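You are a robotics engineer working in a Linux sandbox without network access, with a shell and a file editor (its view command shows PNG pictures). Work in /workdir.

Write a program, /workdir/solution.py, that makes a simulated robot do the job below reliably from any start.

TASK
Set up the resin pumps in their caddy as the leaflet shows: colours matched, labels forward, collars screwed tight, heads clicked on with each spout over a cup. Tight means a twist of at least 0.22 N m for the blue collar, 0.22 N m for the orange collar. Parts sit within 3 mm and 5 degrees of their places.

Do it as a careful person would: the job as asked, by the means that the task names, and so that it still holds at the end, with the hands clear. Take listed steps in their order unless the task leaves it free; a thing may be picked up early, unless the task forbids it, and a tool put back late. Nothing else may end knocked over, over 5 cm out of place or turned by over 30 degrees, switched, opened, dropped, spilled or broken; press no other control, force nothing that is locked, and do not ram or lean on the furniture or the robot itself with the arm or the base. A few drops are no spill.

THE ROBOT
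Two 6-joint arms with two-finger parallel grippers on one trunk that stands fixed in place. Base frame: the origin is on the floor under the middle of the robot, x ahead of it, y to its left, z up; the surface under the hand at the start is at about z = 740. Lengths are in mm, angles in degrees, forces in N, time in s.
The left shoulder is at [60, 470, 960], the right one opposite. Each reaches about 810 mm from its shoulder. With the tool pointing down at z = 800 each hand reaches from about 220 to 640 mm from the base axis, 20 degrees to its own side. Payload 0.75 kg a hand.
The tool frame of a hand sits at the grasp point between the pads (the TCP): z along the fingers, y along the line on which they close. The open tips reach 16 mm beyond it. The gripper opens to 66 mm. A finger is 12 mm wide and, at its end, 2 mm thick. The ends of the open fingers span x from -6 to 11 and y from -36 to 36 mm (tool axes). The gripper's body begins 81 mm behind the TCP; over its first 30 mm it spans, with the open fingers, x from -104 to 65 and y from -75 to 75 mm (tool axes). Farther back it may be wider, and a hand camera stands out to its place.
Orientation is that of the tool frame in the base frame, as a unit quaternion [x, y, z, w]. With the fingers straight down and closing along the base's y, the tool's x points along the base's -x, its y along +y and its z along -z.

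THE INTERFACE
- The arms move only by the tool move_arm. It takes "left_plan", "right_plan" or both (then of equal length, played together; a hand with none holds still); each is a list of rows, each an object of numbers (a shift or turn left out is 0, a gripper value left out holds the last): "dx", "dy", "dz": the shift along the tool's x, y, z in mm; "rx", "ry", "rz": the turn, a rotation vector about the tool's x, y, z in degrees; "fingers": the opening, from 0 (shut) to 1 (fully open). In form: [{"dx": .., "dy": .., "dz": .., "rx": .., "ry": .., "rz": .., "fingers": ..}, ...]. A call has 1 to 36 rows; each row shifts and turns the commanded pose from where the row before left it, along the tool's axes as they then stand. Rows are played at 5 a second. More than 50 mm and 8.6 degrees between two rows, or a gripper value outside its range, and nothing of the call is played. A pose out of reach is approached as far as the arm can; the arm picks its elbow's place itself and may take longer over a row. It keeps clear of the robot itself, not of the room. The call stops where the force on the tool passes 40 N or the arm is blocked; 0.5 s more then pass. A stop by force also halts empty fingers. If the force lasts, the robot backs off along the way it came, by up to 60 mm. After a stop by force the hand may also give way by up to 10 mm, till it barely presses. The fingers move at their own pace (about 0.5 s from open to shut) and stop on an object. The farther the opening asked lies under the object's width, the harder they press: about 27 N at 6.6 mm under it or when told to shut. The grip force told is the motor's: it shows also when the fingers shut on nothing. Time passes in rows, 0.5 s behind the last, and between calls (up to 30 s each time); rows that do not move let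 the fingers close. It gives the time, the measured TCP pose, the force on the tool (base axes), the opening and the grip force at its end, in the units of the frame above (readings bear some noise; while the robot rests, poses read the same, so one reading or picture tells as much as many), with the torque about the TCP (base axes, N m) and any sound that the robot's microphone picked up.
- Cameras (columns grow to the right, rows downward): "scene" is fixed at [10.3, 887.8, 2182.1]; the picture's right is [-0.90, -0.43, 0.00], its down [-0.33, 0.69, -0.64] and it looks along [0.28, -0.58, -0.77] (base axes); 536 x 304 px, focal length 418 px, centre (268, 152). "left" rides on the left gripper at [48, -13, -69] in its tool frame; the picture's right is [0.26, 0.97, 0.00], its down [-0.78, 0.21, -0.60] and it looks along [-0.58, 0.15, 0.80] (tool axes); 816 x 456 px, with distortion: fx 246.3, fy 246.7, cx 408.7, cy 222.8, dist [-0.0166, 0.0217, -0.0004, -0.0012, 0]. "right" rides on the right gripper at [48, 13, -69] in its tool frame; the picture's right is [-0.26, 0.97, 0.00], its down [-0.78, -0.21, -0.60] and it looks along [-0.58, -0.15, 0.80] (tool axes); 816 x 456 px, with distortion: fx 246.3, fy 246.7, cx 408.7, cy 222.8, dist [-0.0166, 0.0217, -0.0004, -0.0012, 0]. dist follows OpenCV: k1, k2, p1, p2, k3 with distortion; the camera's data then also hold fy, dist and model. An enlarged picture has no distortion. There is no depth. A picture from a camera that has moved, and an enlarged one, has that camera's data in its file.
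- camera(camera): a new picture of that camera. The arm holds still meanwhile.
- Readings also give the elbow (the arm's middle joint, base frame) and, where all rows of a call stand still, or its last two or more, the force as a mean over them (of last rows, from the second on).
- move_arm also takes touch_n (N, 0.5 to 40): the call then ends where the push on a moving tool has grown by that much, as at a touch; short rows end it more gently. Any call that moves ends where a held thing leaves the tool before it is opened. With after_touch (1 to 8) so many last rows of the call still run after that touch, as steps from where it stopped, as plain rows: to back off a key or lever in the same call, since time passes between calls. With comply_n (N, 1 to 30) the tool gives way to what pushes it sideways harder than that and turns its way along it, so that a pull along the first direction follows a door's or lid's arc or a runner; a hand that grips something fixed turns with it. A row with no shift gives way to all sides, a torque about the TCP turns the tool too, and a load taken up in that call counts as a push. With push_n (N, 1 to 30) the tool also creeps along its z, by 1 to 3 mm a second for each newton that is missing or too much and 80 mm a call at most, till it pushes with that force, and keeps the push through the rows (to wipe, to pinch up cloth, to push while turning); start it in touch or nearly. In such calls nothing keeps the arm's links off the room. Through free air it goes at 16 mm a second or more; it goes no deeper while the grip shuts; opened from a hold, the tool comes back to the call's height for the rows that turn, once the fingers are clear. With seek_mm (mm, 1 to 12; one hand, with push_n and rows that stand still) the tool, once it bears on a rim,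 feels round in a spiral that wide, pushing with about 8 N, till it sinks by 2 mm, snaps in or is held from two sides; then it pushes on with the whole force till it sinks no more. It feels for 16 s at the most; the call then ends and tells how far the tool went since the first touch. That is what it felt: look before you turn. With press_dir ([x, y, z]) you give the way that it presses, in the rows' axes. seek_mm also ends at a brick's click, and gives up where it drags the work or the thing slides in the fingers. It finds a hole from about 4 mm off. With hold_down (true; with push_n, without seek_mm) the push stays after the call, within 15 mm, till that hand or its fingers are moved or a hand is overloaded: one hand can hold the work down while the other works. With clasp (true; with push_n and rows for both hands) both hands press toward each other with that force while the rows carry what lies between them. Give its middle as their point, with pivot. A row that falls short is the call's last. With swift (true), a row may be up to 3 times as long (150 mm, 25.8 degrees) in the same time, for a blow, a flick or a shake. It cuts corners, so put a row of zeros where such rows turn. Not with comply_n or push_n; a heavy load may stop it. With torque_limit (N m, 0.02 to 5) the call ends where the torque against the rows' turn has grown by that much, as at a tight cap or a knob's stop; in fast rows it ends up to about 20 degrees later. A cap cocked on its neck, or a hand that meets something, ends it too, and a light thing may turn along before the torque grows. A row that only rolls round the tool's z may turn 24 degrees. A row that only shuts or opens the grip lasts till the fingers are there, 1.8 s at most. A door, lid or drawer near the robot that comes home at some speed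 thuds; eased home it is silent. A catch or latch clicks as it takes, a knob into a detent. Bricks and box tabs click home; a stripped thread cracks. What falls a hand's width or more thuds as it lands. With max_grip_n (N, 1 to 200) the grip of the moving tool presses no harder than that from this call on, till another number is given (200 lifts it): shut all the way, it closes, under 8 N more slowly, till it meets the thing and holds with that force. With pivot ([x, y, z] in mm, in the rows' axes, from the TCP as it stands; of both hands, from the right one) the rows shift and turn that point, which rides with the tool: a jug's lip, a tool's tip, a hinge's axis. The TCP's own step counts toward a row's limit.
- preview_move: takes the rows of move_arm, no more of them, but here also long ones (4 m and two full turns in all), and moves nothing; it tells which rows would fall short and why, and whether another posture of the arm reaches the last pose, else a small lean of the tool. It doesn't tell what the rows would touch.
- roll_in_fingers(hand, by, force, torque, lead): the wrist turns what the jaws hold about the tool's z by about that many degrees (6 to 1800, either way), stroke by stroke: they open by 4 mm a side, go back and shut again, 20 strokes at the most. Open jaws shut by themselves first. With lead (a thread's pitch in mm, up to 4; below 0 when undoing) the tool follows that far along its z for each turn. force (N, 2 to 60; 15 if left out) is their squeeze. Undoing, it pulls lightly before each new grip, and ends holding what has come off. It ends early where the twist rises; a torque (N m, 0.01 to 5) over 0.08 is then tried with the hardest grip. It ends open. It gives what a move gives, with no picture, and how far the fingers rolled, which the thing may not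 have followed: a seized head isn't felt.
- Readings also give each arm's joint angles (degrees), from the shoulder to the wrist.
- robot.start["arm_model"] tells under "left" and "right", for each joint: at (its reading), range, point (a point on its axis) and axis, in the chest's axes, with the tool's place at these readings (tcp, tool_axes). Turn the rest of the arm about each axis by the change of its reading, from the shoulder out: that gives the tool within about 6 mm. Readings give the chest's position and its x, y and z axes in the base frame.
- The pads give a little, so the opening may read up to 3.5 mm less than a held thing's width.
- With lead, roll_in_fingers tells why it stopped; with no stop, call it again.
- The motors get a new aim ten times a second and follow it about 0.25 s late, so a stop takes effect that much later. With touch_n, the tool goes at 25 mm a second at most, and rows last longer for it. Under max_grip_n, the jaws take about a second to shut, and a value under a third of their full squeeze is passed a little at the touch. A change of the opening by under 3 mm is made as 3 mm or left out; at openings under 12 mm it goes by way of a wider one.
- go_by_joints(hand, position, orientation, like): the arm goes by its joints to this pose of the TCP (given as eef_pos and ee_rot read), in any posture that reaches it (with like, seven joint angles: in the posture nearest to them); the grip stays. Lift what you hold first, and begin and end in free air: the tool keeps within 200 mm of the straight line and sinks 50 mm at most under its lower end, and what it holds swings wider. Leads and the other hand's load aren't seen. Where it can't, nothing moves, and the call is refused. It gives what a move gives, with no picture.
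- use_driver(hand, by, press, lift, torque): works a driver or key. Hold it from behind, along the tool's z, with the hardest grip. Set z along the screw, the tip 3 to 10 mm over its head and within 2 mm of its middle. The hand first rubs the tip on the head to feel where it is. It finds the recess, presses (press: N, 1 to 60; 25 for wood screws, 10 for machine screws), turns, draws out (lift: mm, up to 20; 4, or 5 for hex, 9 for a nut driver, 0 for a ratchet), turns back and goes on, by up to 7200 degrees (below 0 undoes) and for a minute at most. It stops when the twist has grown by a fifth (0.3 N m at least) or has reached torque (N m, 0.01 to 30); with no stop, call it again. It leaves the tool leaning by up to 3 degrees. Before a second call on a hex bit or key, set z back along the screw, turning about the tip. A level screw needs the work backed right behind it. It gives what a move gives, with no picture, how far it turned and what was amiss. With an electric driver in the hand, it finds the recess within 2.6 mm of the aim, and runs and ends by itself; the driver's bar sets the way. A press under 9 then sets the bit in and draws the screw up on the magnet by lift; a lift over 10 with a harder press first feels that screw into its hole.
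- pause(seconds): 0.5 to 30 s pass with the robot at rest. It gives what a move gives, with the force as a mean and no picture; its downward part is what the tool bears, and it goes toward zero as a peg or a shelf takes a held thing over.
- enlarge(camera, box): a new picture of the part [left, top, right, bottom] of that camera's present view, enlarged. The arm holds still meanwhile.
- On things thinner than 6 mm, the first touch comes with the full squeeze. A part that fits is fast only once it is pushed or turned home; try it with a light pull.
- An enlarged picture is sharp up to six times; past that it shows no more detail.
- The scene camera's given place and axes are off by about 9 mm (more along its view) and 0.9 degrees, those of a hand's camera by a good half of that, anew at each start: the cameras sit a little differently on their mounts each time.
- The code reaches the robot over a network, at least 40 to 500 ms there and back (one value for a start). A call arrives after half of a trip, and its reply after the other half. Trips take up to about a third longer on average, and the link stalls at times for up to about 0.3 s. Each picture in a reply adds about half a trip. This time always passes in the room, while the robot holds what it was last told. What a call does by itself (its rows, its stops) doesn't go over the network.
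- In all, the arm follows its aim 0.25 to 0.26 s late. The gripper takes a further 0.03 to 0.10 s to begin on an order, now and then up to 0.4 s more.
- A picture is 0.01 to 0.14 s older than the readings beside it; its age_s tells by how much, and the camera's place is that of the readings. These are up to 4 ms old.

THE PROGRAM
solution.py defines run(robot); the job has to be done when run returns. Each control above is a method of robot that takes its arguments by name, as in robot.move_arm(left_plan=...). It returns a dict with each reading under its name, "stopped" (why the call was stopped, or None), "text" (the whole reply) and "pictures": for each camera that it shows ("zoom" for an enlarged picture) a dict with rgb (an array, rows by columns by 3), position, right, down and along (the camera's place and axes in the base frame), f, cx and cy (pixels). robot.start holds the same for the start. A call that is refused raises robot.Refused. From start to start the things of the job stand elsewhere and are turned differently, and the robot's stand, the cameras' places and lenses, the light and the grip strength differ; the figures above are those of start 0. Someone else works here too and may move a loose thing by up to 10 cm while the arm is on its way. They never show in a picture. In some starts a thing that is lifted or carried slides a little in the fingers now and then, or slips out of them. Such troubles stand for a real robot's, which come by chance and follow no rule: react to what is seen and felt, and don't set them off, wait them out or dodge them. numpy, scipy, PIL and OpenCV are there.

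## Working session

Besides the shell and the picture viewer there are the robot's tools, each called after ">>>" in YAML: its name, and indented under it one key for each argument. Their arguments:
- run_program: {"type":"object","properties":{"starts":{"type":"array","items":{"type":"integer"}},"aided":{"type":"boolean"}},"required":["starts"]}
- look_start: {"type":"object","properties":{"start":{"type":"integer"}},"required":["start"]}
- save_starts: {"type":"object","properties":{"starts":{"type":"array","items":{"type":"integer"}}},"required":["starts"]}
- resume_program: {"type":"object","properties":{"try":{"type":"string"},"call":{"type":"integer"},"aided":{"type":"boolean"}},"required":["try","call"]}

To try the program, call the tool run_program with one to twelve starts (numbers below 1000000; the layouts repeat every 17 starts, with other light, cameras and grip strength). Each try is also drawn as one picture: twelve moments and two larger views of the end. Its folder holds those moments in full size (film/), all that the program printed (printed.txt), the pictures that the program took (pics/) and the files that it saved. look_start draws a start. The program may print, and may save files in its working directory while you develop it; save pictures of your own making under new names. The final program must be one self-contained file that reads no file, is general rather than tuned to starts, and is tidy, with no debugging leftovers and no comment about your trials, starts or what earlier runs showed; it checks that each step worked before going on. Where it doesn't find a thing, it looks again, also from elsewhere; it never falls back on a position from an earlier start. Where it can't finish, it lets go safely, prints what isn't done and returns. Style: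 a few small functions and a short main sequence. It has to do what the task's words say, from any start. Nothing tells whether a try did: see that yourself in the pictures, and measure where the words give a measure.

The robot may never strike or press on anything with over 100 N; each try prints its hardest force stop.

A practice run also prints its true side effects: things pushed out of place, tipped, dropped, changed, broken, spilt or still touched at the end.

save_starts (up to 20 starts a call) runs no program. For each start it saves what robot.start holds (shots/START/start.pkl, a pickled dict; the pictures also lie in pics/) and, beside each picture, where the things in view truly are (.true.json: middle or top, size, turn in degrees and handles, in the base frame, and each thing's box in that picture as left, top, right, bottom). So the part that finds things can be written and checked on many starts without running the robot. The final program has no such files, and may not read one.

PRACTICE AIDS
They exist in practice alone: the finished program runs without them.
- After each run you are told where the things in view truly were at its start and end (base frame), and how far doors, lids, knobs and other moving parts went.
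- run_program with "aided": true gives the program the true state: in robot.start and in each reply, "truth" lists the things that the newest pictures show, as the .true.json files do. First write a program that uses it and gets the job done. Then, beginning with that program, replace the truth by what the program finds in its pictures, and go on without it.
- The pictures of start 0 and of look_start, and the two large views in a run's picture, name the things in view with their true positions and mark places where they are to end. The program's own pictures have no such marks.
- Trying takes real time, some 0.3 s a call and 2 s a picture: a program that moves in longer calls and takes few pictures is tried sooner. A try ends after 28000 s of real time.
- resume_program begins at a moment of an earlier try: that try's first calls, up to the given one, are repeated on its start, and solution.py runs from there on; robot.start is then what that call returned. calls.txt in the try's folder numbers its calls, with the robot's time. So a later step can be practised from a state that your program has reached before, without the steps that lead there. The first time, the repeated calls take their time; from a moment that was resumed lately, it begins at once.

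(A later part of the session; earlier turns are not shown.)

```bash
cd /workdir && cat src/c_arm.py src/d_vision.py
```

```text
# ---------------------------------------------------------------- the arms

UPPER_ARM, FOREARM, HAND = (59.55, 300.0), 300.0, 199.7
JOINT_LIMITS = np.array([[-120, -100, 6, -171, -101, -171], [120, 66, 174, 171, 122, 171]])
JOINT_PLAY = np.array([0.25, 0.55, 0.28, 0.08, 0.1, 0.3])
JOINT_STIFFNESS = np.radians([43, 265, 227, 78, 37, 10.4])
FULL_OPENING = 66.0
FLANGE = turn("y", 90)


class Arm:
    """One arm, with the errors of its joint readings as unknowns of the filter.

    Each joint has a fixed offset and one that wanders with the posture, and
    shoulder, elbow and wrist sag under the weight that they hold out.
    """
    OFFSET, WANDER, SAG = [0.8, 1.0, 1.2, 2.5, 2.5, 2.5], [0.08, 0.12, 0.12, 0.2, 0.2, 0.2], [0.5] * 3

    def __init__(self, name, side):
        self.name, self.side = name, side
        self.shoulder = np.array([60.0, 470 * side, 960])
        self.block = world.enrol(self, self.OFFSET + self.WANDER + self.SAG)
        self.errors = np.zeros(15)
        right, along = np.array([0.2555 * side, 0.9668, 0]), unit(np.array([-0.5763, 0.1523 * side, 0.8029]))
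        right = unit(right - along * (along @ right))
        self.mount = shift(47.7, -12.6 * side, -68.9)
        self.mount[:3, :3] = np.c_[right, np.cross(along, right), along]
        self.camera = Frame(self, self.mount, spread(4.5, 0.5))
        self.hand = Thing("hand", hand_pieces(side, FULL_OPENING))
        self.hand.put(np.eye(4), np.zeros(6))
        self.hand.parent, self.opening = self, FULL_OPENING
        self.held = self.width = self.readings = self.grey = None
        self.play, self.lead = JOINT_PLAY, np.zeros(6)
        self.note(world.robot.start)

    def links(self, q):
        """The frames of the six joints and of the tool, at angles q or a stack of them."""
        q = np.moveaxis(q, -1, 0)
        waist = shift(*self.shoulder) @ turn("z", q[0])
        shoulder = waist @ turn("y", q[1])
        elbow = shoulder @ shift(UPPER_ARM[0], 0, UPPER_ARM[1]) @ turn("y", q[2] - 90)
        roll = elbow @ shift(FOREARM) @ turn("x", q[3])
        bend = roll @ turn("y", q[4])
        spin = bend @ turn("x", q[5])
        return waist, shoulder, elbow, roll, bend, spin, spin @ shift(HAND) @ FLANGE

    def forward(self, q):
        return self.links(q)[-1]

    def inverse(self, T, bend):
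        """The joint angles for tool poses T with the wrist bent to that side (1 or -1)."""
        x, y, z = np.moveaxis(T[..., :3, 3] - HAND * T[..., :3, 2] - self.shoulder, -1, 0)
        upper, span = np.hypot(*UPPER_ARM), np.sqrt(x * x + y * y + z * z)
        with np.errstate(invalid="ignore"):
            lift = np.arccos((upper ** 2 + span ** 2 - FOREARM ** 2) / (2 * upper * span))
            fold = np.arccos((span ** 2 - upper ** 2 - FOREARM ** 2) / (2 * upper * FOREARM))
        rise = np.arctan2(z, np.hypot(x, y)) + lift
        waist, pitch = np.degrees(np.arctan2(y, x)), np.degrees(fold - rise)
        shoulder = np.degrees(np.arctan2(*UPPER_ARM[::-1]) - rise)
        M = turn("y", -pitch) @ turn("z", -waist) @ T @ FLANGE.T
        wrist = [np.arctan2(bend * M[..., 1, 0], -bend * M[..., 2, 0]), bend * np.arccos(M[..., 0, 0].clip(-1, 1)),
                 np.arctan2(bend * M[..., 0, 1], bend * M[..., 0, 2])]
        return np.stack([waist, shoulder, pitch + 90 - shoulder, *np.degrees(wrist)], -1)

    def error_map(self, q):
        """How the unknowns make up the error of each joint reading."""
        links = self.links(q)
        lever = [(links[-1][:3, 3] - links[j][:3, 3]) @ np.cross(links[j][:3, 1], UP) for j in (1, 2, 4)]
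        sag = np.zeros((6, 3))
        sag[(1, 2, 4), (0, 1, 2)] = np.divide(lever, (600, 400, HAND))
        return np.c_[np.eye(6), np.eye(6), sag]

    def joints(self):
        """The true joint angles, as far as they are known."""
        return self.readings + self.to_joints @ self.errors

    def pose(self):
        if self.true_pose is None:
            self.true_pose = self.forward(self.joints()) @ self.leftover
        return self.true_pose

    def screws(self, at=(0, 0, 0)):
        """How a degree of each joint shifts this point and turns the tool, in base axes."""
        links = shift(*np.negative(at)) @ self.links(self.joints())
        return np.transpose([adjoint(T)[:, axis] for T, axis in zip(links, (5, 4, 4, 3, 4, 3))])

    def jacobian(self):
        J = np.zeros((6, len(world.covariance)))
        J[:, self.block] = self.screws() @ self.to_joints
        return J

    def nudge(self, step):
        self.errors, self.true_pose = self.errors + step, None

    def note(self, reply):
        """Takes in the readings of a reply."""
        angles = np.delete(reply[self.name + "_joint angles"], 2) * np.array([-self.side, 1, 1] + [-self.side, 1, -self.side])
        if self.readings is not None:
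            self.let_wander(norm(angles - self.readings))
        self.readings, self.to_joints = angles, self.error_map(angles)
        self.force, self.torque = np.array(reply[self.name + "_force"]), np.array(reply[self.name + "_ft_torque"])
        if abs(reply[self.name + "_gripper_width"] - self.opening) > 0.3:
            self.opening = reply[self.name + "_gripper_width"]
            self.hand.shape(hand_pieces(self.side, self.opening))
        T = shift(*reply[self.name + "_eef_pos"])
        T[:3, :3] = Rotation.from_quat(reply[self.name + "_ee_rot"]).as_matrix()
        self.note_pose(T)

    def note_pose(self, T):
        self.leftover, self.true_pose = inv(self.forward(self.readings)) @ T, None

    def let_wander(self, travel):
        keep, P = np.exp(-travel / 90), world.covariance
        rows = np.arange(6, 12) + self.block.start
        P[rows, :] *= keep
        P[:, rows] *= keep
        P[rows, rows] += (1 - keep ** 2) * np.square(self.WANDER)
        self.errors[6:12] *= keep

    def learn_play(self, lead, moved, short):
        """After a move: how far the aim now leads each joint, and how much lead a joint needs to turn back."""
        turned = (lead * self.lead < -self.play ** 2 / 2) & (norm(moved) < 15)
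        self.play = self.play + 0.15 * turned * np.clip(short * np.sign(lead), -0.4, 0.4)
        self.play = np.clip(self.play, 0.6 * JOINT_PLAY, 1.6 * JOINT_PLAY)
        self.lead = np.clip(np.where(np.abs(moved) > 0.15, 2 * lead, lead + short), -self.play, self.play)

    def other(self):
        return next(arm for arm in world.arms if arm is not self)


def command(name, **arguments):
    """Calls a control of the robot and takes in its readings."""
    try:
        reply = getattr(world.robot, name)(**arguments)
    except world.robot.Refused as refusal:
        raise Trouble(f"{name} was refused: {refusal}") from None
    for arm in world.arms:
        arm.note(reply)
    world.snaps += "snap" in str(reply.get("heard"))
    return reply


def rows_through(poses, mm, degrees):
    """Rows for move_arm that lead along the poses in steps no longer than given."""
    steps = np.array([untwist(inv(A) @ B) for A, B in zip(poses, poses[1:])])
    time = np.r_[0, np.cumsum(np.maximum(norm(steps[:, :3], axis=1) / mm, norm(steps[:, 3:], axis=1) / degrees) + 1e-6)]
    marks = np.interp(np.linspace(0, time[-1], int(time[-1]) + 2), time, np.arange(len(poses)))
    stops = [poses[k] @ twist(steps[k] * (mark - k)) for mark in marks for k in [min(int(mark), len(steps) - 1)]]
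    return [dict(zip(("dx", "dy", "dz", "rx", "ry", "rz"), untwist(inv(A) @ B).tolist()))
            for A, B in zip(stops, stops[1:])]


def play(arm, aims, mm, degrees, opening=None, **options):
    """Takes the arm's aim through these joint angles, counted from the first; gives the last reply."""
    rows = rows_through(arm.forward(np.array(aims)), mm, degrees) + [{}] * 2
    if opening is not None:
        rows[0]["fingers"] = float(np.clip(opening / FULL_OPENING, 0, 1))
    for first in range(0, len(rows), 36):
        reply = command("move_arm", **{arm.name + "_plan": rows[first:first + 36]}, **options)
        if reply["stopped"]:
            arm.lead = np.zeros(6)
            break
    return reply


def follow(arm, path, mm=35, degrees=8, **options):
    """Moves through these joint angles, leading each joint by its play; gives why it stopped."""
    start, readings, lead = arm.joints(), arm.readings, arm.lead
    aims, reached = [readings + lead], start
    for q in path:
        moves = np.abs(q - reached) > arm.play / 4
        lead, reached = np.where(moves, np.sign(q - reached) * arm.play, lead), np.where(moves, q, reached)
        aims.append(reached - start + readings + lead - (arm.error_map(q) - arm.to_joints) @ arm.errors)
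    stopped = play(arm, aims, mm, degrees, **options)["stopped"]
    if not stopped:
        arm.learn_play(lead, arm.readings - readings, aims[-1] - lead - arm.readings)
    return stopped


def strain_by(arm, change):
    """Changes the aim of each joint by so much, so that a tool that is held up presses more or less."""
    return play(arm, [arm.readings, arm.readings + change], 5, 2)


def straight_path(arm, start, goal):
    """The joint angles that take the tool straight from joint angles start to pose goal."""
    T = arm.forward(start)
    way = untwist(inv(T) @ goal)
    count = int(norm(way[:3]) / 5 + norm(way[3:]) / 3) + 1
    path = arm.inverse(np.array([T @ twist(way * (k + 1) / count) for k in range(count)]), np.sign(start[4]))
    smooth = np.abs(np.diff(np.vstack([start, path]), axis=0)).max() < 30
    if not (smooth and np.all((path > JOINT_LIMITS[0] - 3) & (path < JOINT_LIMITS[1] + 3))):
        raise Trouble(f"the {arm.name} arm cannot go straight there")
    return path


def slide(arm, goal, mm=15, **options):
    """Moves the tool straight to a pose; gives why it stopped on the way, if it did."""
    return follow(arm, straight_path(arm, arm.joints(), goal @ inv(arm.leftover)), mm, 6, **options)


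def settle(arm, goal, tolerance, point=(0, 0, 0), tries=6, blocked=np.inf):
    """Corrects the pose till this point of the tool is where goal puts it; gives the distance that is left."""
    for done in range(tries + 1):
        miss = norm(carry(arm.pose(), point) - carry(goal, point))
        there = miss < tolerance and norm(untwist(inv(goal) @ arm.pose())[3:]) < max(tolerance, 1.5)
        if there or done == tries or done > 1 and miss > blocked:
            return miss
        if slide(arm, goal, 10):
            raise Trouble(f"the {arm.name} hand ran into something")


def fine_step(arm, point, move, rotation=(0, 0, 0), weights=(4, 4, 4), sinking=False):
    """Joint angles that move a point of the tool a little by the wrist alone, or by the sinking shoulder too.

    Waist and elbow stay as they are, since they start with a jerk.
    """
    slopes, weights = arm.screws(carry(arm.pose(), point)[0]), np.r_[weights, 1, 1, 1]
    used, step = [1, 3, 4, 5] if sinking else [3, 4, 5], np.zeros(6)
    step[used] = np.linalg.lstsq(weights[:, None] * slopes[:, used], weights * np.r_[move, rotation], None)[0]
    step[1] = max(step[1], 0)
    return arm.joints() + step


def centre(arm, goal):
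    """Brings the tool's axis through the origin of goal, by the wrist alone."""
    for _ in range(3):
        miss = goal[:3, 3] - arm.pose()[:3, 3]
        if norm(miss @ arm.pose()[:3, :2]) > 1.2:
            follow(arm, [fine_step(arm, (0, 0, 0), 0.8 * miss)])


def relax(arm):
    """Gives way to whatever the hand pushes against."""
    command("move_arm", **{arm.name + "_plan": [{}] * 6}, comply_n=1)
    arm.lead = np.zeros(6)


def set_fingers(arm, opening, **options):
    rows = [{"fingers": float(np.clip(opening / FULL_OPENING, 0, 1))}, {}]
    command("move_arm", **{arm.name + "_plan": rows}, **options)


# ---------------------------------------------------------------- pictures

# Weights on the logarithms of red, green and blue that grow towards the inside of each colour.
EDGE_WEIGHTS = {"blue": (-1, 0, 1), "orange": (1.6, -1.6, 0), "yellow": (-0.5, 1.5, -1), "wood": (1, 0, -1),
                "white": (0.25, 0.25, 0.25), "dark": (-0.25, -0.25, -0.25), "hole": (-0.25, -0.25, -0.25),
                "finger": (-0.25, -0.25, -0.25)}
GOOD_FIT = 0.55


def ramp(value, low, high):
    return np.clip((value - low) / (high - low), 0, 1)


class Picture:
    """A pinhole picture from a hand camera, kept as logarithms less those of the table's grey."""

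    def __init__(self, arm, logs, f, centre, turned=np.eye(4)):
        self.arm, self.logs, self.f, self.centre, self.turned = arm, logs, f, np.array(centre), turned
        self.size = np.array(logs.shape[1::-1])

    def pose(self):
        return self.arm.camera.pose() @ self.turned

    def eye(self):
        return self.pose()[:3, 3]

    def pixels(self, points):
        local = carry(inv(self.pose()), points)
        return local[:, :2] / np.maximum(local[:, 2:], 5) * self.f + self.centre

    def rays(self, pixels):
        return unit(np.c_[(pixels - self.centre) / self.f, np.ones(len(pixels))]) @ self.pose()[:3, :3].T

    def holds(self, pixels):
        return np.all((pixels > 3) & (pixels < self.size - 4), axis=-1)

    def grid(self, step=1):
        return np.stack(np.meshgrid(*(np.arange(0, n, step) + 0.5 for n in self.size)), -1)

    def sample(self, pixels):
        x, y = np.moveaxis(pixels - 0.5, -1, 0).astype(np.float32)
        return cv2.remap(self.logs, x, y, cv2.INTER_LINEAR, borderMode=cv2.BORDER_REPLICATE)

    def towards(self, spot, pitch, size):
        """A small picture aimed at a spot, with this many mm a pixel there, and where it is valid."""
        local = carry(inv(self.pose()), spot)[0]
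        view = Picture(self.arm, np.zeros((size, size)), norm(local) / pitch, (size / 2, size / 2), aligning(UP, local))
        pixels = self.pixels(self.eye() + 100 * view.rays(view.grid(0.5).reshape(-1, 2) - 0.25))
        pixels = pixels.reshape(2 * size, 2 * size, 2)
        view.logs = cv2.resize(self.sample(pixels), (size, size), interpolation=cv2.INTER_AREA)
        return view, self.holds(pixels[::2, ::2])


def share(logs, colour):
    """How surely pixels show this colour, from 0 to 1."""
    red, yellow, light = logs[..., 0] - logs[..., 1], logs[..., 1] - logs[..., 2], logs.mean(-1)
    dull = ramp(np.abs(red) + np.abs(yellow), 0.42, 0.3)
    if colour == "blue":
        return ramp(-red - yellow, 0.25, 0.45)
    if colour == "orange":
        return ramp(red, 0.43, 0.6)
    if colour == "yellow":
        return ramp(yellow - 2 * red, 0.3, 0.55)
    if colour == "wood":
        return ramp(red + yellow, 0.27, 0.4) * ramp(red, 0.6, 0.45) * ramp(red, 0.08, 0.16)
    if colour == "dark":
        return dull * ramp(light, -0.45, -0.75)
    if colour == "cream":
        return dull * ramp(yellow, 0.03, 0.09) * ramp(light, -1.3, -0.9)
    return dull * ramp(light, -0.5, -0.2)


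def logarithms(rgb):
    return np.log(cv2.GaussianBlur(rgb.astype(np.float32), (0, 0), 0.8) + 10)


def table_grey(picture):
    """The commonest dull and light colour over the work area."""
    pixels = picture.grid(4)
    spots = on_level(picture.eye(), picture.rays(pixels.reshape(-1, 2)), TABLE)
    logs = cv2.blur(picture.sample(pixels), (3, 3)).reshape(-1, 3)[in_work_area(spots)]
    logs = logs[(np.ptp(logs, axis=1) < 0.33) & (logs.mean(1) > np.percentile(logs.mean(1), 90) - 0.6)]
    tints = np.diff(logs)
    tree = cKDTree(tints)
    commonest = tints[tree.query_ball_point(tints, 0.025, return_length=True).argmax()]
    return np.median(logs[tree.query_ball_point(commonest, 0.04)], axis=0)


def on_level(origin, rays, height):
    return origin + rays * (height - origin[2]) / np.minimum(rays[:, 2:], -1e-3)


def in_work_area(points):
    return np.all((points[..., :2] > WORK_AREA[0]) & (points[..., :2] < WORK_AREA[1]), axis=-1)


def photograph(arm, points):
    """An enlarged picture from this hand's camera that takes in these points, as far as it can."""
    view = world.robot.start["pictures"][arm.name]
    whole = Picture(arm, view["rgb"], view["f"], (view["cx"], view["cy"]))
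    pixels = whole.pixels(points).clip(0, whole.size)
    zoom = np.clip(((np.ptp(pixels, axis=0) + 16) / whole.size).max(), 1 / 6, 1)
    corner = ((pixels.min(0) + pixels.max(0) - zoom * whole.size) / 2).clip(0, (1 - zoom) * whole.size)
    frame = np.r_[corner, corner + zoom * whole.size].round().astype(int).tolist()
    data = world.robot.enlarge(camera=arm.name, box=frame)["pictures"]["zoom"]
    place = shift(*data["position"])
    place[:3, :3] = Rotation.from_matrix(np.c_[data["right"], data["down"], data["along"]]).as_matrix()
    arm.note_pose(place @ inv(arm.mount))
    picture = Picture(arm, logarithms(data["rgb"]), data["f"], (data["cx"], data["cy"]))
    if arm.grey is None:
        arm.grey = table_grey(picture)
    picture.logs -= arm.grey
    return picture


def cast(origin, rays, bodies):
    """For each ray: how far it is to the first piece of the (thing, pose) pairs, and that piece's colour."""
    depth, colour = np.full(len(rays), np.inf), np.full(len(rays), "", "U6")
    for thing, T in bodies:
        start, ways = carry(inv(T), origin)[0], rays @ T[:3, :3]
        near = np.flatnonzero(passes(start, ways, thing))
        for piece in thing.pieces if len(near) else ():
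            chosen = near[passes(start, ways[near], piece)]
            slope = ways[chosen] @ piece.planes[:, :3].T + 1e-12
            meet = -(piece.planes[:, :3] @ start + piece.planes[:, 3]) / slope
            enter, leave = np.where(slope < 0, meet, 0).max(1), np.where(slope > 0, meet, np.inf).min(1)
            hit = (enter < leave) & (enter > 0) & (enter < depth[chosen])
            depth[chosen[hit]], colour[chosen[hit]] = enter[hit], piece.colour
    return depth, colour


def passes(start, ways, body):
    """Which rays go through the ball around a thing or piece."""
    offset = body.centre - start
    return np.maximum(ways @ offset, 0) ** 2 > offset @ offset - body.radius ** 2


def posed(things):
    return [(thing, thing.pose()) for thing in things]


# ---------------------------------------------------------------- fitting a model to edges

def outline(picture, thing, T):
    """Samples along the outline of each piece: points of the thing, pixels, normals and colours."""
    hulls = []
    for piece in thing.pieces:
        pixels = picture.pixels(carry(T, piece.corners))
        ring = cv2.convexHull(pixels.astype(np.float32), returnPoints=False)[:, 0]
        edges = pixels[np.roll(ring, -1)] - pixels[ring]
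        if piece.colour != "robot":
            hulls.append((piece, ring, edges, np.r_[0, np.cumsum(norm(edges, axis=1) + 1e-9)]))
    step = max(3, sum(hull[3][-1] for hull in hulls) / 700)
    points, normals, colours = [], [], []
    for piece, ring, edges, way in hulls:
        index, part = np.divmod(np.interp(np.arange(step / 2, way[-1], step), way, np.arange(len(way))), 1)
        index, part = index.astype(int), part[:, None]
        points.append(piece.corners[ring[index]] * (1 - part) + piece.corners[np.roll(ring, -1)[index]] * part)
        normals.append(unit(edges[index, ::-1] * (1, -1)))
        colours += [piece.colour] * len(index)
    points = np.vstack(points)
    return points, picture.pixels(carry(T, points)), np.vstack(normals), np.array(colours)


def visible_outline(picture, thing, T, others):
    """The samples that show as an edge, the colours beyond them, and their share of all such samples."""
    points, pixels, normals, colours = outline(picture, thing, T)
    eye, distance = picture.eye(), norm(carry(T, points) - picture.eye(), axis=1)
    inward, outward = picture.rays(pixels - 1.2 * normals), picture.rays(pixels + 2.5 * normals)
    (inner, inside), (outer, beyond) = cast(eye, inward, [(thing, T)]), cast(eye, outward, [(thing, T)])
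    edge = (inside == colours) & (beyond != colours) & (beyond != "robot") & (outer > distance - 1.5)
    shown = edge & picture.holds(pixels)
    for offset in (-5, 0, 5):
        chosen = np.flatnonzero(shown)
        depth, colour = cast(eye, picture.rays(pixels[chosen] + offset * normals[chosen]), others)
        alike = (colour == colours[chosen]) & (depth < outer[chosen]) & (offset > 0)
        shown[chosen[alike | (depth < np.minimum(distance, inner)[chosen] - 2)]] = False
    return points[shown], pixels[shown], normals[shown], colours[shown], beyond[shown], shown.sum() / max(edge.sum(), 1)


def nearest_edges(picture, pixels, normals, colours, beyond, reach):
    """Along each normal: how far off the best edge of the right kind lies, and how strong it is."""
    offsets = np.arange(-reach - 2, reach + 2.1, 0.5)
    profile = picture.sample(pixels[:, None] + offsets[:, None] * normals[:, None])
    offsets, drop = offsets[3:-3], profile[:, :-6] - profile[:, 6:]
    inner, outer = (np.array([EDGE_WEIGHTS.get(c, (0, 0, 0)) for c in names]) for names in (colours, beyond))
    score = np.einsum("ntc,nc->nt", drop, inner)
    holes, plain = colours == "hole", ~inner.any(1)
    score[holes] = np.maximum(score, -np.einsum("ntc,nc->nt", drop, outer))[holes]
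    score[plain] = (np.abs(drop.mean(2)) + 2 * np.abs(drop[..., 0] - drop[..., 2]))[plain]
    best = (score * np.exp(-0.5 * (offsets / reach) ** 2)).argmax(1)
    slope = norm(np.exp(profile[:, :-6]) - np.exp(profile[:, 6:]), axis=2) + 1e-9
    slope *= np.abs(offsets - offsets[best, None]) <= 1.6
    weight = np.maximum(slope - 0.6 * slope.max(1, keepdims=True), 0)
    return weight @ offsets / weight.sum(1), score[np.arange(len(best)), best]


def edge_slopes(picture, T, points, normals):
    """How far each sample moves along its normal with a twist of the thing."""
    relative = inv(picture.pose()) @ T
    local = carry(relative, points)
    by_shift = np.c_[normals, -(normals * local[:, :2]).sum(1) / local[:, 2]] * picture.f / local[:, 2:]
    by_shift = by_shift @ relative[:3, :3]
    return np.c_[by_shift, np.radians(np.cross(points, by_shift))]


class Fit:
    """A thing's pose as the edges of one picture give it, starting from a guess with that covariance."""

    def __init__(self, picture, thing, guess, covariance):
        self.picture, self.thing, self.T = picture, thing, guess
        others, prior = posed(world.solids(thing)), inv(covariance + np.diag(spread(0.01, 0.01)))
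        depth = max(carry(inv(picture.pose()) @ guess, thing.centre)[0, 2], 30)
        blur, reach = max(0.7, 0.25 * picture.f / depth), None
        for _ in range(8):
            points, pixels, normals, *colours, self.seen = visible_outline(picture, thing, self.T, others)
            if len(points) < 20:
                self.quality = self.contrast = self.seen = 0.0
                return
            if reach is None:
                J = edge_slopes(picture, self.T, points, normals)
                reach = np.clip(2.5 * np.sqrt(((J @ covariance) * J).sum(1).mean()), 4 * blur, 36)
            offset, strength = nearest_edges(picture, pixels, normals, *colours, reach)
            edges, trust = pixels + offset[:, None] * normals, ramp(strength, 0.03, 0.15)
            for step in range(4):
                misfit = ((picture.pixels(carry(self.T, points)) - edges) * normals).sum(1)
                J, scale = edge_slopes(picture, self.T, points, normals), max(blur, reach / (1.5 + step))
                weight = trust / (1 + (misfit / scale) ** 2) ** 2 * min(1, 40 / len(points)) / scale ** 2
                pull = (J.T * weight) @ misfit + prior @ untwist(inv(guess) @ self.T)
                change = -np.linalg.solve((J.T * weight) @ J + prior, pull)
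                self.T = self.T @ twist(change)
            misfit = misfit + J @ change
            if reach <= 3 * blur:
                break
            reach = max(3 * blur, reach * 0.62)
        close = 1 / (1 + (misfit / (1.5 * blur)) ** 4)
        self.quality, self.contrast = np.mean(trust * close), np.mean(strength * close)
        Q, self.slopes = np.linalg.qr(J * np.sqrt(weight)[:, None])
        self.misfit, self.relative = Q.T @ (misfit * np.sqrt(weight)), inv(picture.pose()) @ self.T
        self.noise = np.eye(6) + self.slopes @ np.diag(spread(0.15, 0.1) ** 2) @ self.slopes.T

    def residual(self):
        change = untwist(inv(self.picture.pose() @ self.relative) @ self.thing.pose())
        return self.misfit + self.slopes @ change, self.slopes @ relative_jacobian(self.picture, self.thing)

    def surprise(self):
        """How badly the fit agrees with what is believed: about 6 if it does."""
        misfit, H = self.residual()
        return misfit @ np.linalg.solve(H @ world.covariance @ H.T + self.noise, misfit)


def relative_jacobian(picture, thing):
    return adjoint(inv(thing.pose())) @ (thing.jacobian() - picture.arm.camera.jacobian())


def fit_expected(picture, thing, slack=1.0):
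    H = relative_jacobian(picture, thing)
    return Fit(picture, thing, thing.pose(), H @ world.covariance @ H.T + np.diag(spread(slack, slack) ** 2))


def track(picture, thing):
    """Refines what is believed by a thing that shows where it is expected; tells whether it does."""
    fit = fit_expected(picture, thing, 0.5)
    if fit.quality < GOOD_FIT + 0.25 * ramp(fit.seen, 0.3, 0.05) or fit.surprise() > 40:
        return False
    world.fuse(fit.residual, fit.noise)
    return True
```

```bash
cd /workdir && cat src/e_find.py src/f_plan.py
```

```text
# ---------------------------------------------------------------- finding things

# For each kind: the turn about its z after which it looks the same (0 if round),
# and the ways in which it may lie, as turns about its y and x.
SYMMETRY = {"caddy": 360, "rack": 360, "board": 180,
            "bottle": 90, "pump": 0, "collar": 0, "head": 360, "cup": 0}
LIES = {"bottle": [(0, 0), (90, 0), (62, 0)], "cup": [(0, 0), (83, 0), (180, 0)], "pump": [(95, 0)],
        "collar": [(0, 0), (22, 0), (180, 0), (90, 0)], "head": [(9, 0), (0, 180), (0, 95), (0, -95)]}
FLAT = np.array([25, 25, 0.3, 0.05, 0.05, 10])


def shows(thing):
    """The colours by which a thing is recognised, the most telling first."""
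    colours = [piece.colour for piece in thing.pieces if piece.colour not in ("hole", "tube")]
    return sorted(set(colours), key=lambda colour: (colour in ("dark", "white"), colours.index(colour)))


def evidence(picture, valid, thing, distance, step=1):
    """For each pixel and colour of the thing: 1 for it, -1 against it, 0 if other things tell."""
    pixels = picture.grid(step)
    logs, others = picture.sample(pixels), posed(world.solids(thing))
    depth, colour = (a.reshape(pixels.shape[:2]) for a in cast(picture.eye(), picture.rays(pixels.reshape(-1, 2)), others))
    blind = ~valid | (depth < distance) | np.isin(colour, ("paper", "finger", "robot"))
    coloured = sum(share(logs, other) for other in ("blue", "orange", "yellow")) > 0.4
    layers = []
    for wanted in shows(thing):
        taken = np.isin(colour, (wanted, "cream") if wanted in (*COLOURS, "wood") else wanted)
        hidden = blind | coloured & (wanted in ("cream", "wood"))
        mute = cv2.dilate(np.uint8(taken), np.ones((5, 5))) | cv2.dilate(np.uint8(hidden), np.ones((3, 3)))
        layers.append((2 * share(logs, wanted) - 1) * (mute == 0))
    return np.float32(np.dstack(layers))


def likely_spots(picture, thing, near=None):
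    """Places on the table where the thing's colour shows and nothing known explains it."""
    pixels, eye = picture.grid(4), picture.eye()
    level = TABLE + min(thing.centre[2], 40)
    spots = on_level(eye, picture.rays(pixels.reshape(-1, 2)), level).reshape(*pixels.shape[:2], 3)
    distance = norm(spots - eye, axis=2)
    wanted = in_work_area(spots) & (distance < 800)
    if near is not None:
        wanted &= norm(spots - near, axis=2) < 110 + thing.radius
    votes = evidence(picture, wanted, thing, distance - 60, 4)[..., 0]
    chosen = cv2.medianBlur(votes, 3) > 0.2
    spots, areas, found = spots[chosen], (4 * distance[chosen] / picture.f) ** 2, []
    while len(found) < 6 and areas.sum() > 0:
        trials = spots[areas > 0][::np.count_nonzero(areas) // 150 + 1]
        weights = areas * (norm(trials[:, None] - spots, axis=2) < thing.radius)
        weights = weights[weights.sum(1).argmax()]
        if weights.sum() < min(0.1 * thing.radius ** 2, 300):
            break
        found.append(weights @ spots / weights.sum())
        areas = areas * (norm(spots - found[-1], axis=1) > 0.9 * thing.radius)
    return found


def stencil(view, thing, T):
    """The thing's colours in this view with a rim of opposite sign, cut to size, and the cut's corner."""
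    colours, canvas = shows(thing), np.zeros(view.size[::-1], np.uint8)
    ends = np.cumsum([len(piece.corners) for piece in thing.pieces])
    pixels = np.split(np.int32(16 * (view.pixels(carry(T, thing.corners)) - 0.5).clip(-500, 500)), ends[:-1])
    eye = carry(inv(T), view.eye())[0]
    for piece, corners in zip(thing.pieces, pixels):
        if piece.colour in colours:
            cv2.fillConvexPoly(canvas, cv2.convexHull(corners), colours.index(piece.colour) + 1, shift=4)
        elif piece.colour == "hole" and thing.kind != "head" and (eye[2] - piece.centre[2]) * (piece.centre[2] - 1) > 0:
            cv2.fillConvexPoly(canvas, cv2.convexHull(corners), 9, shift=4)
    x, y, width, height = cv2.boundingRect(cv2.dilate(canvas, np.ones((7, 7))))
    canvas, layers, weights = canvas[y:y + height, x:x + width], [], []
    for index in range(len(colours)):
        inside = np.uint8(canvas == index + 1)
        rim = cv2.dilate(inside, np.ones((7, 7))) * (canvas != index + 1) * (canvas != 9)
        layers.append(inside / max(inside.sum(), 1) * 0.6 - rim / max(rim.sum(), 1) * 0.4)
        weights.append(np.sqrt(inside.sum() + 1))
    return np.float32(np.dstack(layers) * weights / sum(weights)), (x, y)


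def lies(thing):
    """The thing turned every way in which it may lie about its most telling part, and that part's height."""
    telling = np.vstack([piece.corners for piece in thing.pieces if piece.colour == shows(thing)[0]])
    for number, (pitch, roll) in enumerate(LIES.get(thing.kind, [(0, 0)])):
        R = turn("y", pitch) @ turn("x", roll) @ shift(*-ball_around(telling)[0])
        period = 360 if pitch % 180 else SYMMETRY[thing.kind]
        for yaw in range(0, period or 1, 30 if thing.kind == "collar" else 10):
            yield number, turn("z", yaw) @ R, TABLE + 4 * (thing.kind in LIES) - carry(R, thing.corners)[:, 2].min()


def guesses(picture, thing, spot):
    """For each way of lying, the poses near a spot that match the colours best: (score, pose)."""
    view, valid = picture.towards(spot, thing.radius / 26, 104)
    eye = view.eye()
    votes, found = evidence(view, valid, thing, norm(spot - eye) - min(thing.radius, 30)), []
    for number, R, height in lies(thing):
        middle = on_level(eye, unit(spot - eye)[None], height)
        kernel, corner = stencil(view, thing, shift(*middle[0]) @ R)
        _, score, _, place = cv2.minMaxLoc(cv2.matchTemplate(votes, kernel, cv2.TM_CCORR))
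        middle = on_level(eye, view.rays(view.centre + [np.subtract(place, corner)]), height)
        found.append((score, number, shift(*middle[0]) @ R))
    best = []
    for score, number, T in sorted(found, key=lambda guess: -guess[0]):
        rivals = [other for _, kind, other in best if kind == number]
        if len(rivals) < 2 and all(abs(wrap(yaw_of(T @ inv(other)))) > 35 for other in rivals):
            best.append((score, number, T))
    return [(score, T) for score, _, T in best]


def match(picture, thing, T):
    """How well the colours agree with this pose, from -1 to 1, and how much of it they can tell."""
    middle = carry(T, thing.centre)[0]
    view, valid = picture.towards(middle, thing.radius / 36, 96)
    votes = evidence(view, valid, thing, norm(middle - view.eye()) - min(thing.radius, 30))
    kernel, (x, y) = stencil(view, thing, T)
    votes = votes[y:y + kernel.shape[0], x:x + kernel.shape[1]]
    told = (np.abs(kernel) * (votes != 0)).sum()
    return (kernel * votes).sum() / (told + 0.05), told


def discover(picture, thing, near=None):
    """The best fit of the thing anywhere in the picture, or near a point; None if none is convincing."""
    found = [guess for spot in likely_spots(picture, thing, near) for guess in guesses(picture, thing, spot)]
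    found.sort(key=lambda guess: -guess[0])
    size = thing.radius / 12
    doubt = np.diag(spread(2 + size, 7 if thing.kind in LIES else 3) ** 2)
    best, most = None, 0.6
    for score, T in found[:6]:
        if score > max(0.25, found[0][0] - 0.25):
            fit = Fit(picture, thing, Fit(picture, thing, T, doubt).T, doubt / 2)
            agreement, told = match(picture, thing, fit.T)
            fit.merit = fit.quality * np.sqrt(max(agreement, 0)) * min(1, 0.3 + fit.seen, 0.3 + told)
            if fit.merit > most and fit.quality > GOOD_FIT and plausible(thing, fit.T):
                best, most = fit, fit.merit
    return best


def plausible(thing, T):
    """Whether a thing at T would rest on the table or something low, as far as heights are known."""
    return abs(carry(T, thing.corners)[:, 2].min() - TABLE - 5) < 30


def likeness(thing, T, wanted):
    """Of the poses that look the same as T, the one turned most like wanted."""
    relative, period = inv(T) @ wanted, SYMMETRY[thing.kind]
    angle = np.degrees(np.arctan2(relative[1, 0] - relative[0, 1], relative[0, 0] + relative[1, 1]))
    return T @ turn("z", period * round(angle / period) if period else angle)


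def adopt(fit):
    """Believes a discovered fit: as a refinement if it agrees with what was believed, else afresh."""
    picture, thing = fit.picture, fit.thing
    if thing.known:
        again = Fit(picture, thing, likeness(thing, fit.T, thing.pose()), np.diag(spread(1, 1) ** 2))
        if again.quality > GOOD_FIT and again.surprise() < 40:
            return world.fuse(again.residual, again.noise)
    if thing.kind in LIES:
        thing.put(fit.T, spread(15, 15))
    else:
        thing.put(shift(*fit.T[:2, 3], TABLE) @ turn("z", yaw_of(fit.T)), FLAT)
    thing.labels[:] = 0
    world.fuse(fit.residual, fit.noise)


def busyness(picture):
    """Where a picture shows edges that no known thing explains: from -0.5 to 0.5, and 0 where it cannot tell."""
    steps = sum(np.abs(cv2.Sobel(picture.logs, -1, *order)).max(2) for order in ((1, 0), (0, 1)))
    pixels = picture.grid(4)
    hit = cast(picture.eye(), picture.rays(pixels.reshape(-1, 2)), posed(world.solids()))[1] != ""
    hit = cv2.dilate(np.uint8(hit).reshape(pixels.shape[:2]), np.ones((3, 3)))
    return np.pad(((ramp(steps, 0.08, 0.3) - 0.5) * (1 - cv2.resize(hit, tuple(picture.size))))[1:-1, 1:-1], 1)


def place_leaflet(leaflet, picture):
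    """Stands the leaflet where its face shows print, its border an edge and its surroundings neither."""
    across, up = combos(np.linspace(-16, 16, 33) / 14, np.linspace(-12, 12, 25) / 10)
    corner, top, side = leaflet.corners[[0, 2, 4]]
    points = corner + np.outer(across + 1, side - corner) / 2 + np.outer(up + 1, top - corner) / 2
    out = np.maximum(np.abs(across), np.abs(up)).round(2)
    weights = np.select([out > 1, out == 1], [-1.2, 2.0], 0.3)
    busy, draw = busyness(picture), np.random.default_rng(0)
    trials = draw.uniform((650, -300, -125), (980, 200, -55), (3000, 3))
    for blur in (6, 4, 2.5, 1.5, 0.8):
        places = carry(shift(*trials.T[:2], TABLE) @ turn("z", trials[:, 2]), points).reshape(-1, 3)
        x, y = picture.pixels(places).clip(0, picture.size - 1).astype(int).T
        score = cv2.GaussianBlur(busy, (0, 0), blur)[y, x].reshape(len(trials), -1) @ weights
        best = trials[np.argsort(-score)[:60]]
        trials = np.repeat(best, 20, 0) + draw.normal(size=(1200, 3)) * (2, 2, 0.5) * blur
    if score.max() > 60:
        leaflet.put(shift(*best[0, :2], TABLE) @ turn("z", best[0, 2]), np.zeros(6))


# ---------------------------------------------------------------- reach and clearance

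@functools.cache
def hand_balls(side, opening):
    """Balls (x, y, z, radius) that cover a hand; the fingertips may come closer to things than the rest."""
    balls = []
    for piece in hand_pieces(side, opening):
        gap, radius = (7, -2) if piece.colour == "finger" else (24, 8)
        balls += [(*point, radius) for point in piece.skin(gap)]
    return np.array(balls)


class Room:
    """What one arm has to keep clear of, leaving out the things named."""

    def __init__(self, arm, *without):
        self.arm = arm
        things = world.solids(arm.hand, arm.held, *without)
        clouds = [carry(thing.pose(), thing.cloud) for thing in things] + [np.zeros((1, 3))]
        if arm.other().hand in things:
            forearm = lathe([(30, 0), (30, FOREARM + 30)], "robot", FLANGE, 8).skin(20)
            clouds.append(carry(arm.other().links(arm.other().joints())[2], forearm))
        self.tree = cKDTree(np.vstack(clouds), balanced_tree=False, compact_nodes=False)
        surveyed = all(thing.known for thing in world.all("rack", "bottle"))
        self.floor = TABLE if surveyed else TABLE + 165

    def gaps(self, points, radii=0.0, limit=40.0):
        """The least clearance, up to limit, of each stack of balls."""
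        near = self.tree.query(points, distance_upper_bound=limit + np.max(radii))[0]
        x, y, z = np.moveaxis(points, -1, 0)
        fixed = np.minimum(np.minimum(z - self.floor, 720 - np.abs(y)), np.maximum(x - STAND_FRONT, z - STAND_TOP))
        return np.minimum((np.minimum(near, fixed) - radii).min(-1), limit)

    def clearance(self, q, opening, load=None, limit=40.0):
        """The clearance of the arm, and of a load given as points in the tool frame, at each q."""
        links, balls = self.arm.links(q), hand_balls(self.arm.side, round(opening))
        if load is not None:
            balls = np.vstack([balls, np.c_[load, np.ones(len(load))]])
        forearm = carry(links[2], np.linspace((0, 0, 0), (FOREARM, 0, 0), 7))
        return np.minimum(self.gaps(carry(links[-1], balls[:, :3]), balls[:, 3], limit), self.gaps(forearm, 45, limit))


def load_points(thing, in_hand):
    return carry(in_hand, thing.cloud[::len(thing.cloud) // 150 + 1]) if thing else None


def strain(q):
    """How awkward a posture is for fine work: 0 at ease, infinite where it will not do."""
    room = np.minimum(q - JOINT_LIMITS[0], JOINT_LIMITS[1] - q).min(-1)
    bend = np.abs(q[..., 4])
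    cost = ramp(room, 25, 0) * 2 + ramp(bend, 35, 12) * 2 + ramp(q[..., 2], 55, 22) * 2 + ramp(np.abs(q[..., 3]), 60, 170)
    return np.where((room > 0) & (bend > 12) & (q[..., 2] > 22), cost, np.inf)


def travel(a, b):
    return norm((a - b) * (1, 1, 1, 0.7, 0.7, 0.5), axis=-1)


def postures(arm, *stages):
    """For stacks of poses that follow each other closely: the best joint angles of each, and their strain."""
    q = np.array([[arm.inverse(T, bend) for T in stages] for bend in (1, -1)])
    cost = strain(q).max(1)
    cost[np.abs(np.diff(q, axis=1)).max((1, 3), initial=0) > 60] = np.inf
    best, each = cost.argmin(0), np.arange(cost.shape[1])
    return np.swapaxes(q[best, :, each], 0, 1), cost[best, each]


def joint_path(stops):
    """Joint angles along straight lines through the stops; while the wrist is almost straight, only its bend changes."""
    corners, bend = [stops[0]], np.eye(6)[4]
    for a, b in zip(stops, stops[1:]):
        if a[4] * b[4] < 0 or min(abs(a[4]), abs(b[4])) < 10:
            before, after = np.maximum(np.abs([a[4], b[4]]) - 10, 1e-6)
            middle = a + (b - a) * before / (before + after)
            corners += [middle + bend * (np.clip(end[4], -10, 10) - middle[4]) for end in (a, b)]
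        corners.append(b)
    return np.vstack([np.linspace(a, b, int(travel(a, b) / 1.5) + 2)[1:] for a, b in zip(corners, corners[1:])])


def route(arm, goal, opening):
    """Joint angles that lead clear of everything to goal, rising on the way where that is needed."""
    start, room = arm.joints(), Room(arm)
    load = load_points(arm.held, arm.held and arm.held.local)
    ends = room.clearance(np.array([start, goal]), opening, load, 25)
    raised = [np.array([0, -lift, 0.3 * lift, 0, 0, 0]) for lift in (0, 6, 14, 26, 42)]
    vias = sorted(([start + a, goal + b] for a in raised for b in raised),
                  key=lambda via: travel(via[0], start) + travel(via[1], goal))
    scatter = np.random.default_rng(0).normal(size=(150, 2, 6)) * (14, 14, 18, 25, 25, 25)
    vias += list(np.array([start, goal]) + raised[2] + scatter)
    for margin, via in itertools.product((22, 10), vias):
        path = joint_path(np.vstack([start, np.clip(via, *JOINT_LIMITS), goal]))
        need = np.minimum(np.minimum(ends[0] + travel(path, start) - 4, ends[1] + travel(path, goal) - 4), margin)
        if all(np.all(room.clearance(path[k::5], opening, load, 25) >= need[k::5]) for k in range(min(5, len(path)))):
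            return path
    raise Trouble(f"no clear way for the {arm.name} arm")


def go(arm, goal, opening=None):
    """Moves to these joint angles; the fingers keep their grip, or take this opening on the way."""
    for _ in range(3):
        path = route(arm, goal, max(arm.opening, opening or 0))
        stopped = follow(arm, path, *((28, 6.5) if arm.held else (40, 8.2)), opening=opening)
        if stopped:
            raise Trouble(f"the {arm.name} arm was stopped: {stopped}")
        if travel(arm.joints(), goal) < 12:
            return
    raise Trouble(f"the {arm.name} arm did not get there")


def park(arm):
    goal = arm.inverse(shift(270, 480 * arm.side, 1000) @ turn("y", 180), 1)
    if travel(arm.joints(), goal) > 10:
        go(arm, goal)


def viewpoint(arm, target, distance, slant=30, unlike=(), thing=None):
    """A posture that shows target from about this distance and slant, unlike the directions named."""
    heading, tilt, roll, far = combos(range(0, 360, 20), (3, 18, 32, 46, 60, 72), range(0, 360, 30), (1, 1.3, 1.7, 2.3))
    sight = shift(*target) @ turn("z", heading) @ turn("y", 180 - tilt) @ turn("z", roll) @ shift(z=-distance * far)
    (q,), cost = postures(arm, sight @ turn("x", -22) @ inv(arm.camera.local))
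    cost = cost / 2 + np.abs(tilt - slant) / 15 + (far - 1) * 3 + travel(q, arm.joints()) / 70
    for direction in unlike:
        cost += 4 * ramp(angle_between(sight[:, :3, 2], direction), 50, 0)
    room, load = Room(arm), load_points(arm.held, arm.held and arm.held.local)
    marks = thing.marks(30) if thing else np.array([target])
    others = posed(world.solids(thing, arm.held, arm.hand))
    order = [k for k in np.argsort(cost) if np.isfinite(cost[k])][:400]
    best, least = None, np.inf
    for k in order:
        if cost[k] < least and room.clearance(q[k], FULL_OPENING, load) > 25:
            eye = sight[k, :3, 3]
            hidden = np.mean(cast(eye, unit(marks - eye), others)[0] < norm(marks - eye, axis=1) - 8)
            if cost[k] + 6 * hidden < least:
                best, least = k, cost[k] + 6 * hidden
    if best is None:
        raise Trouble(f"the {arm.name} camera cannot get a view")
    return q[best]
```

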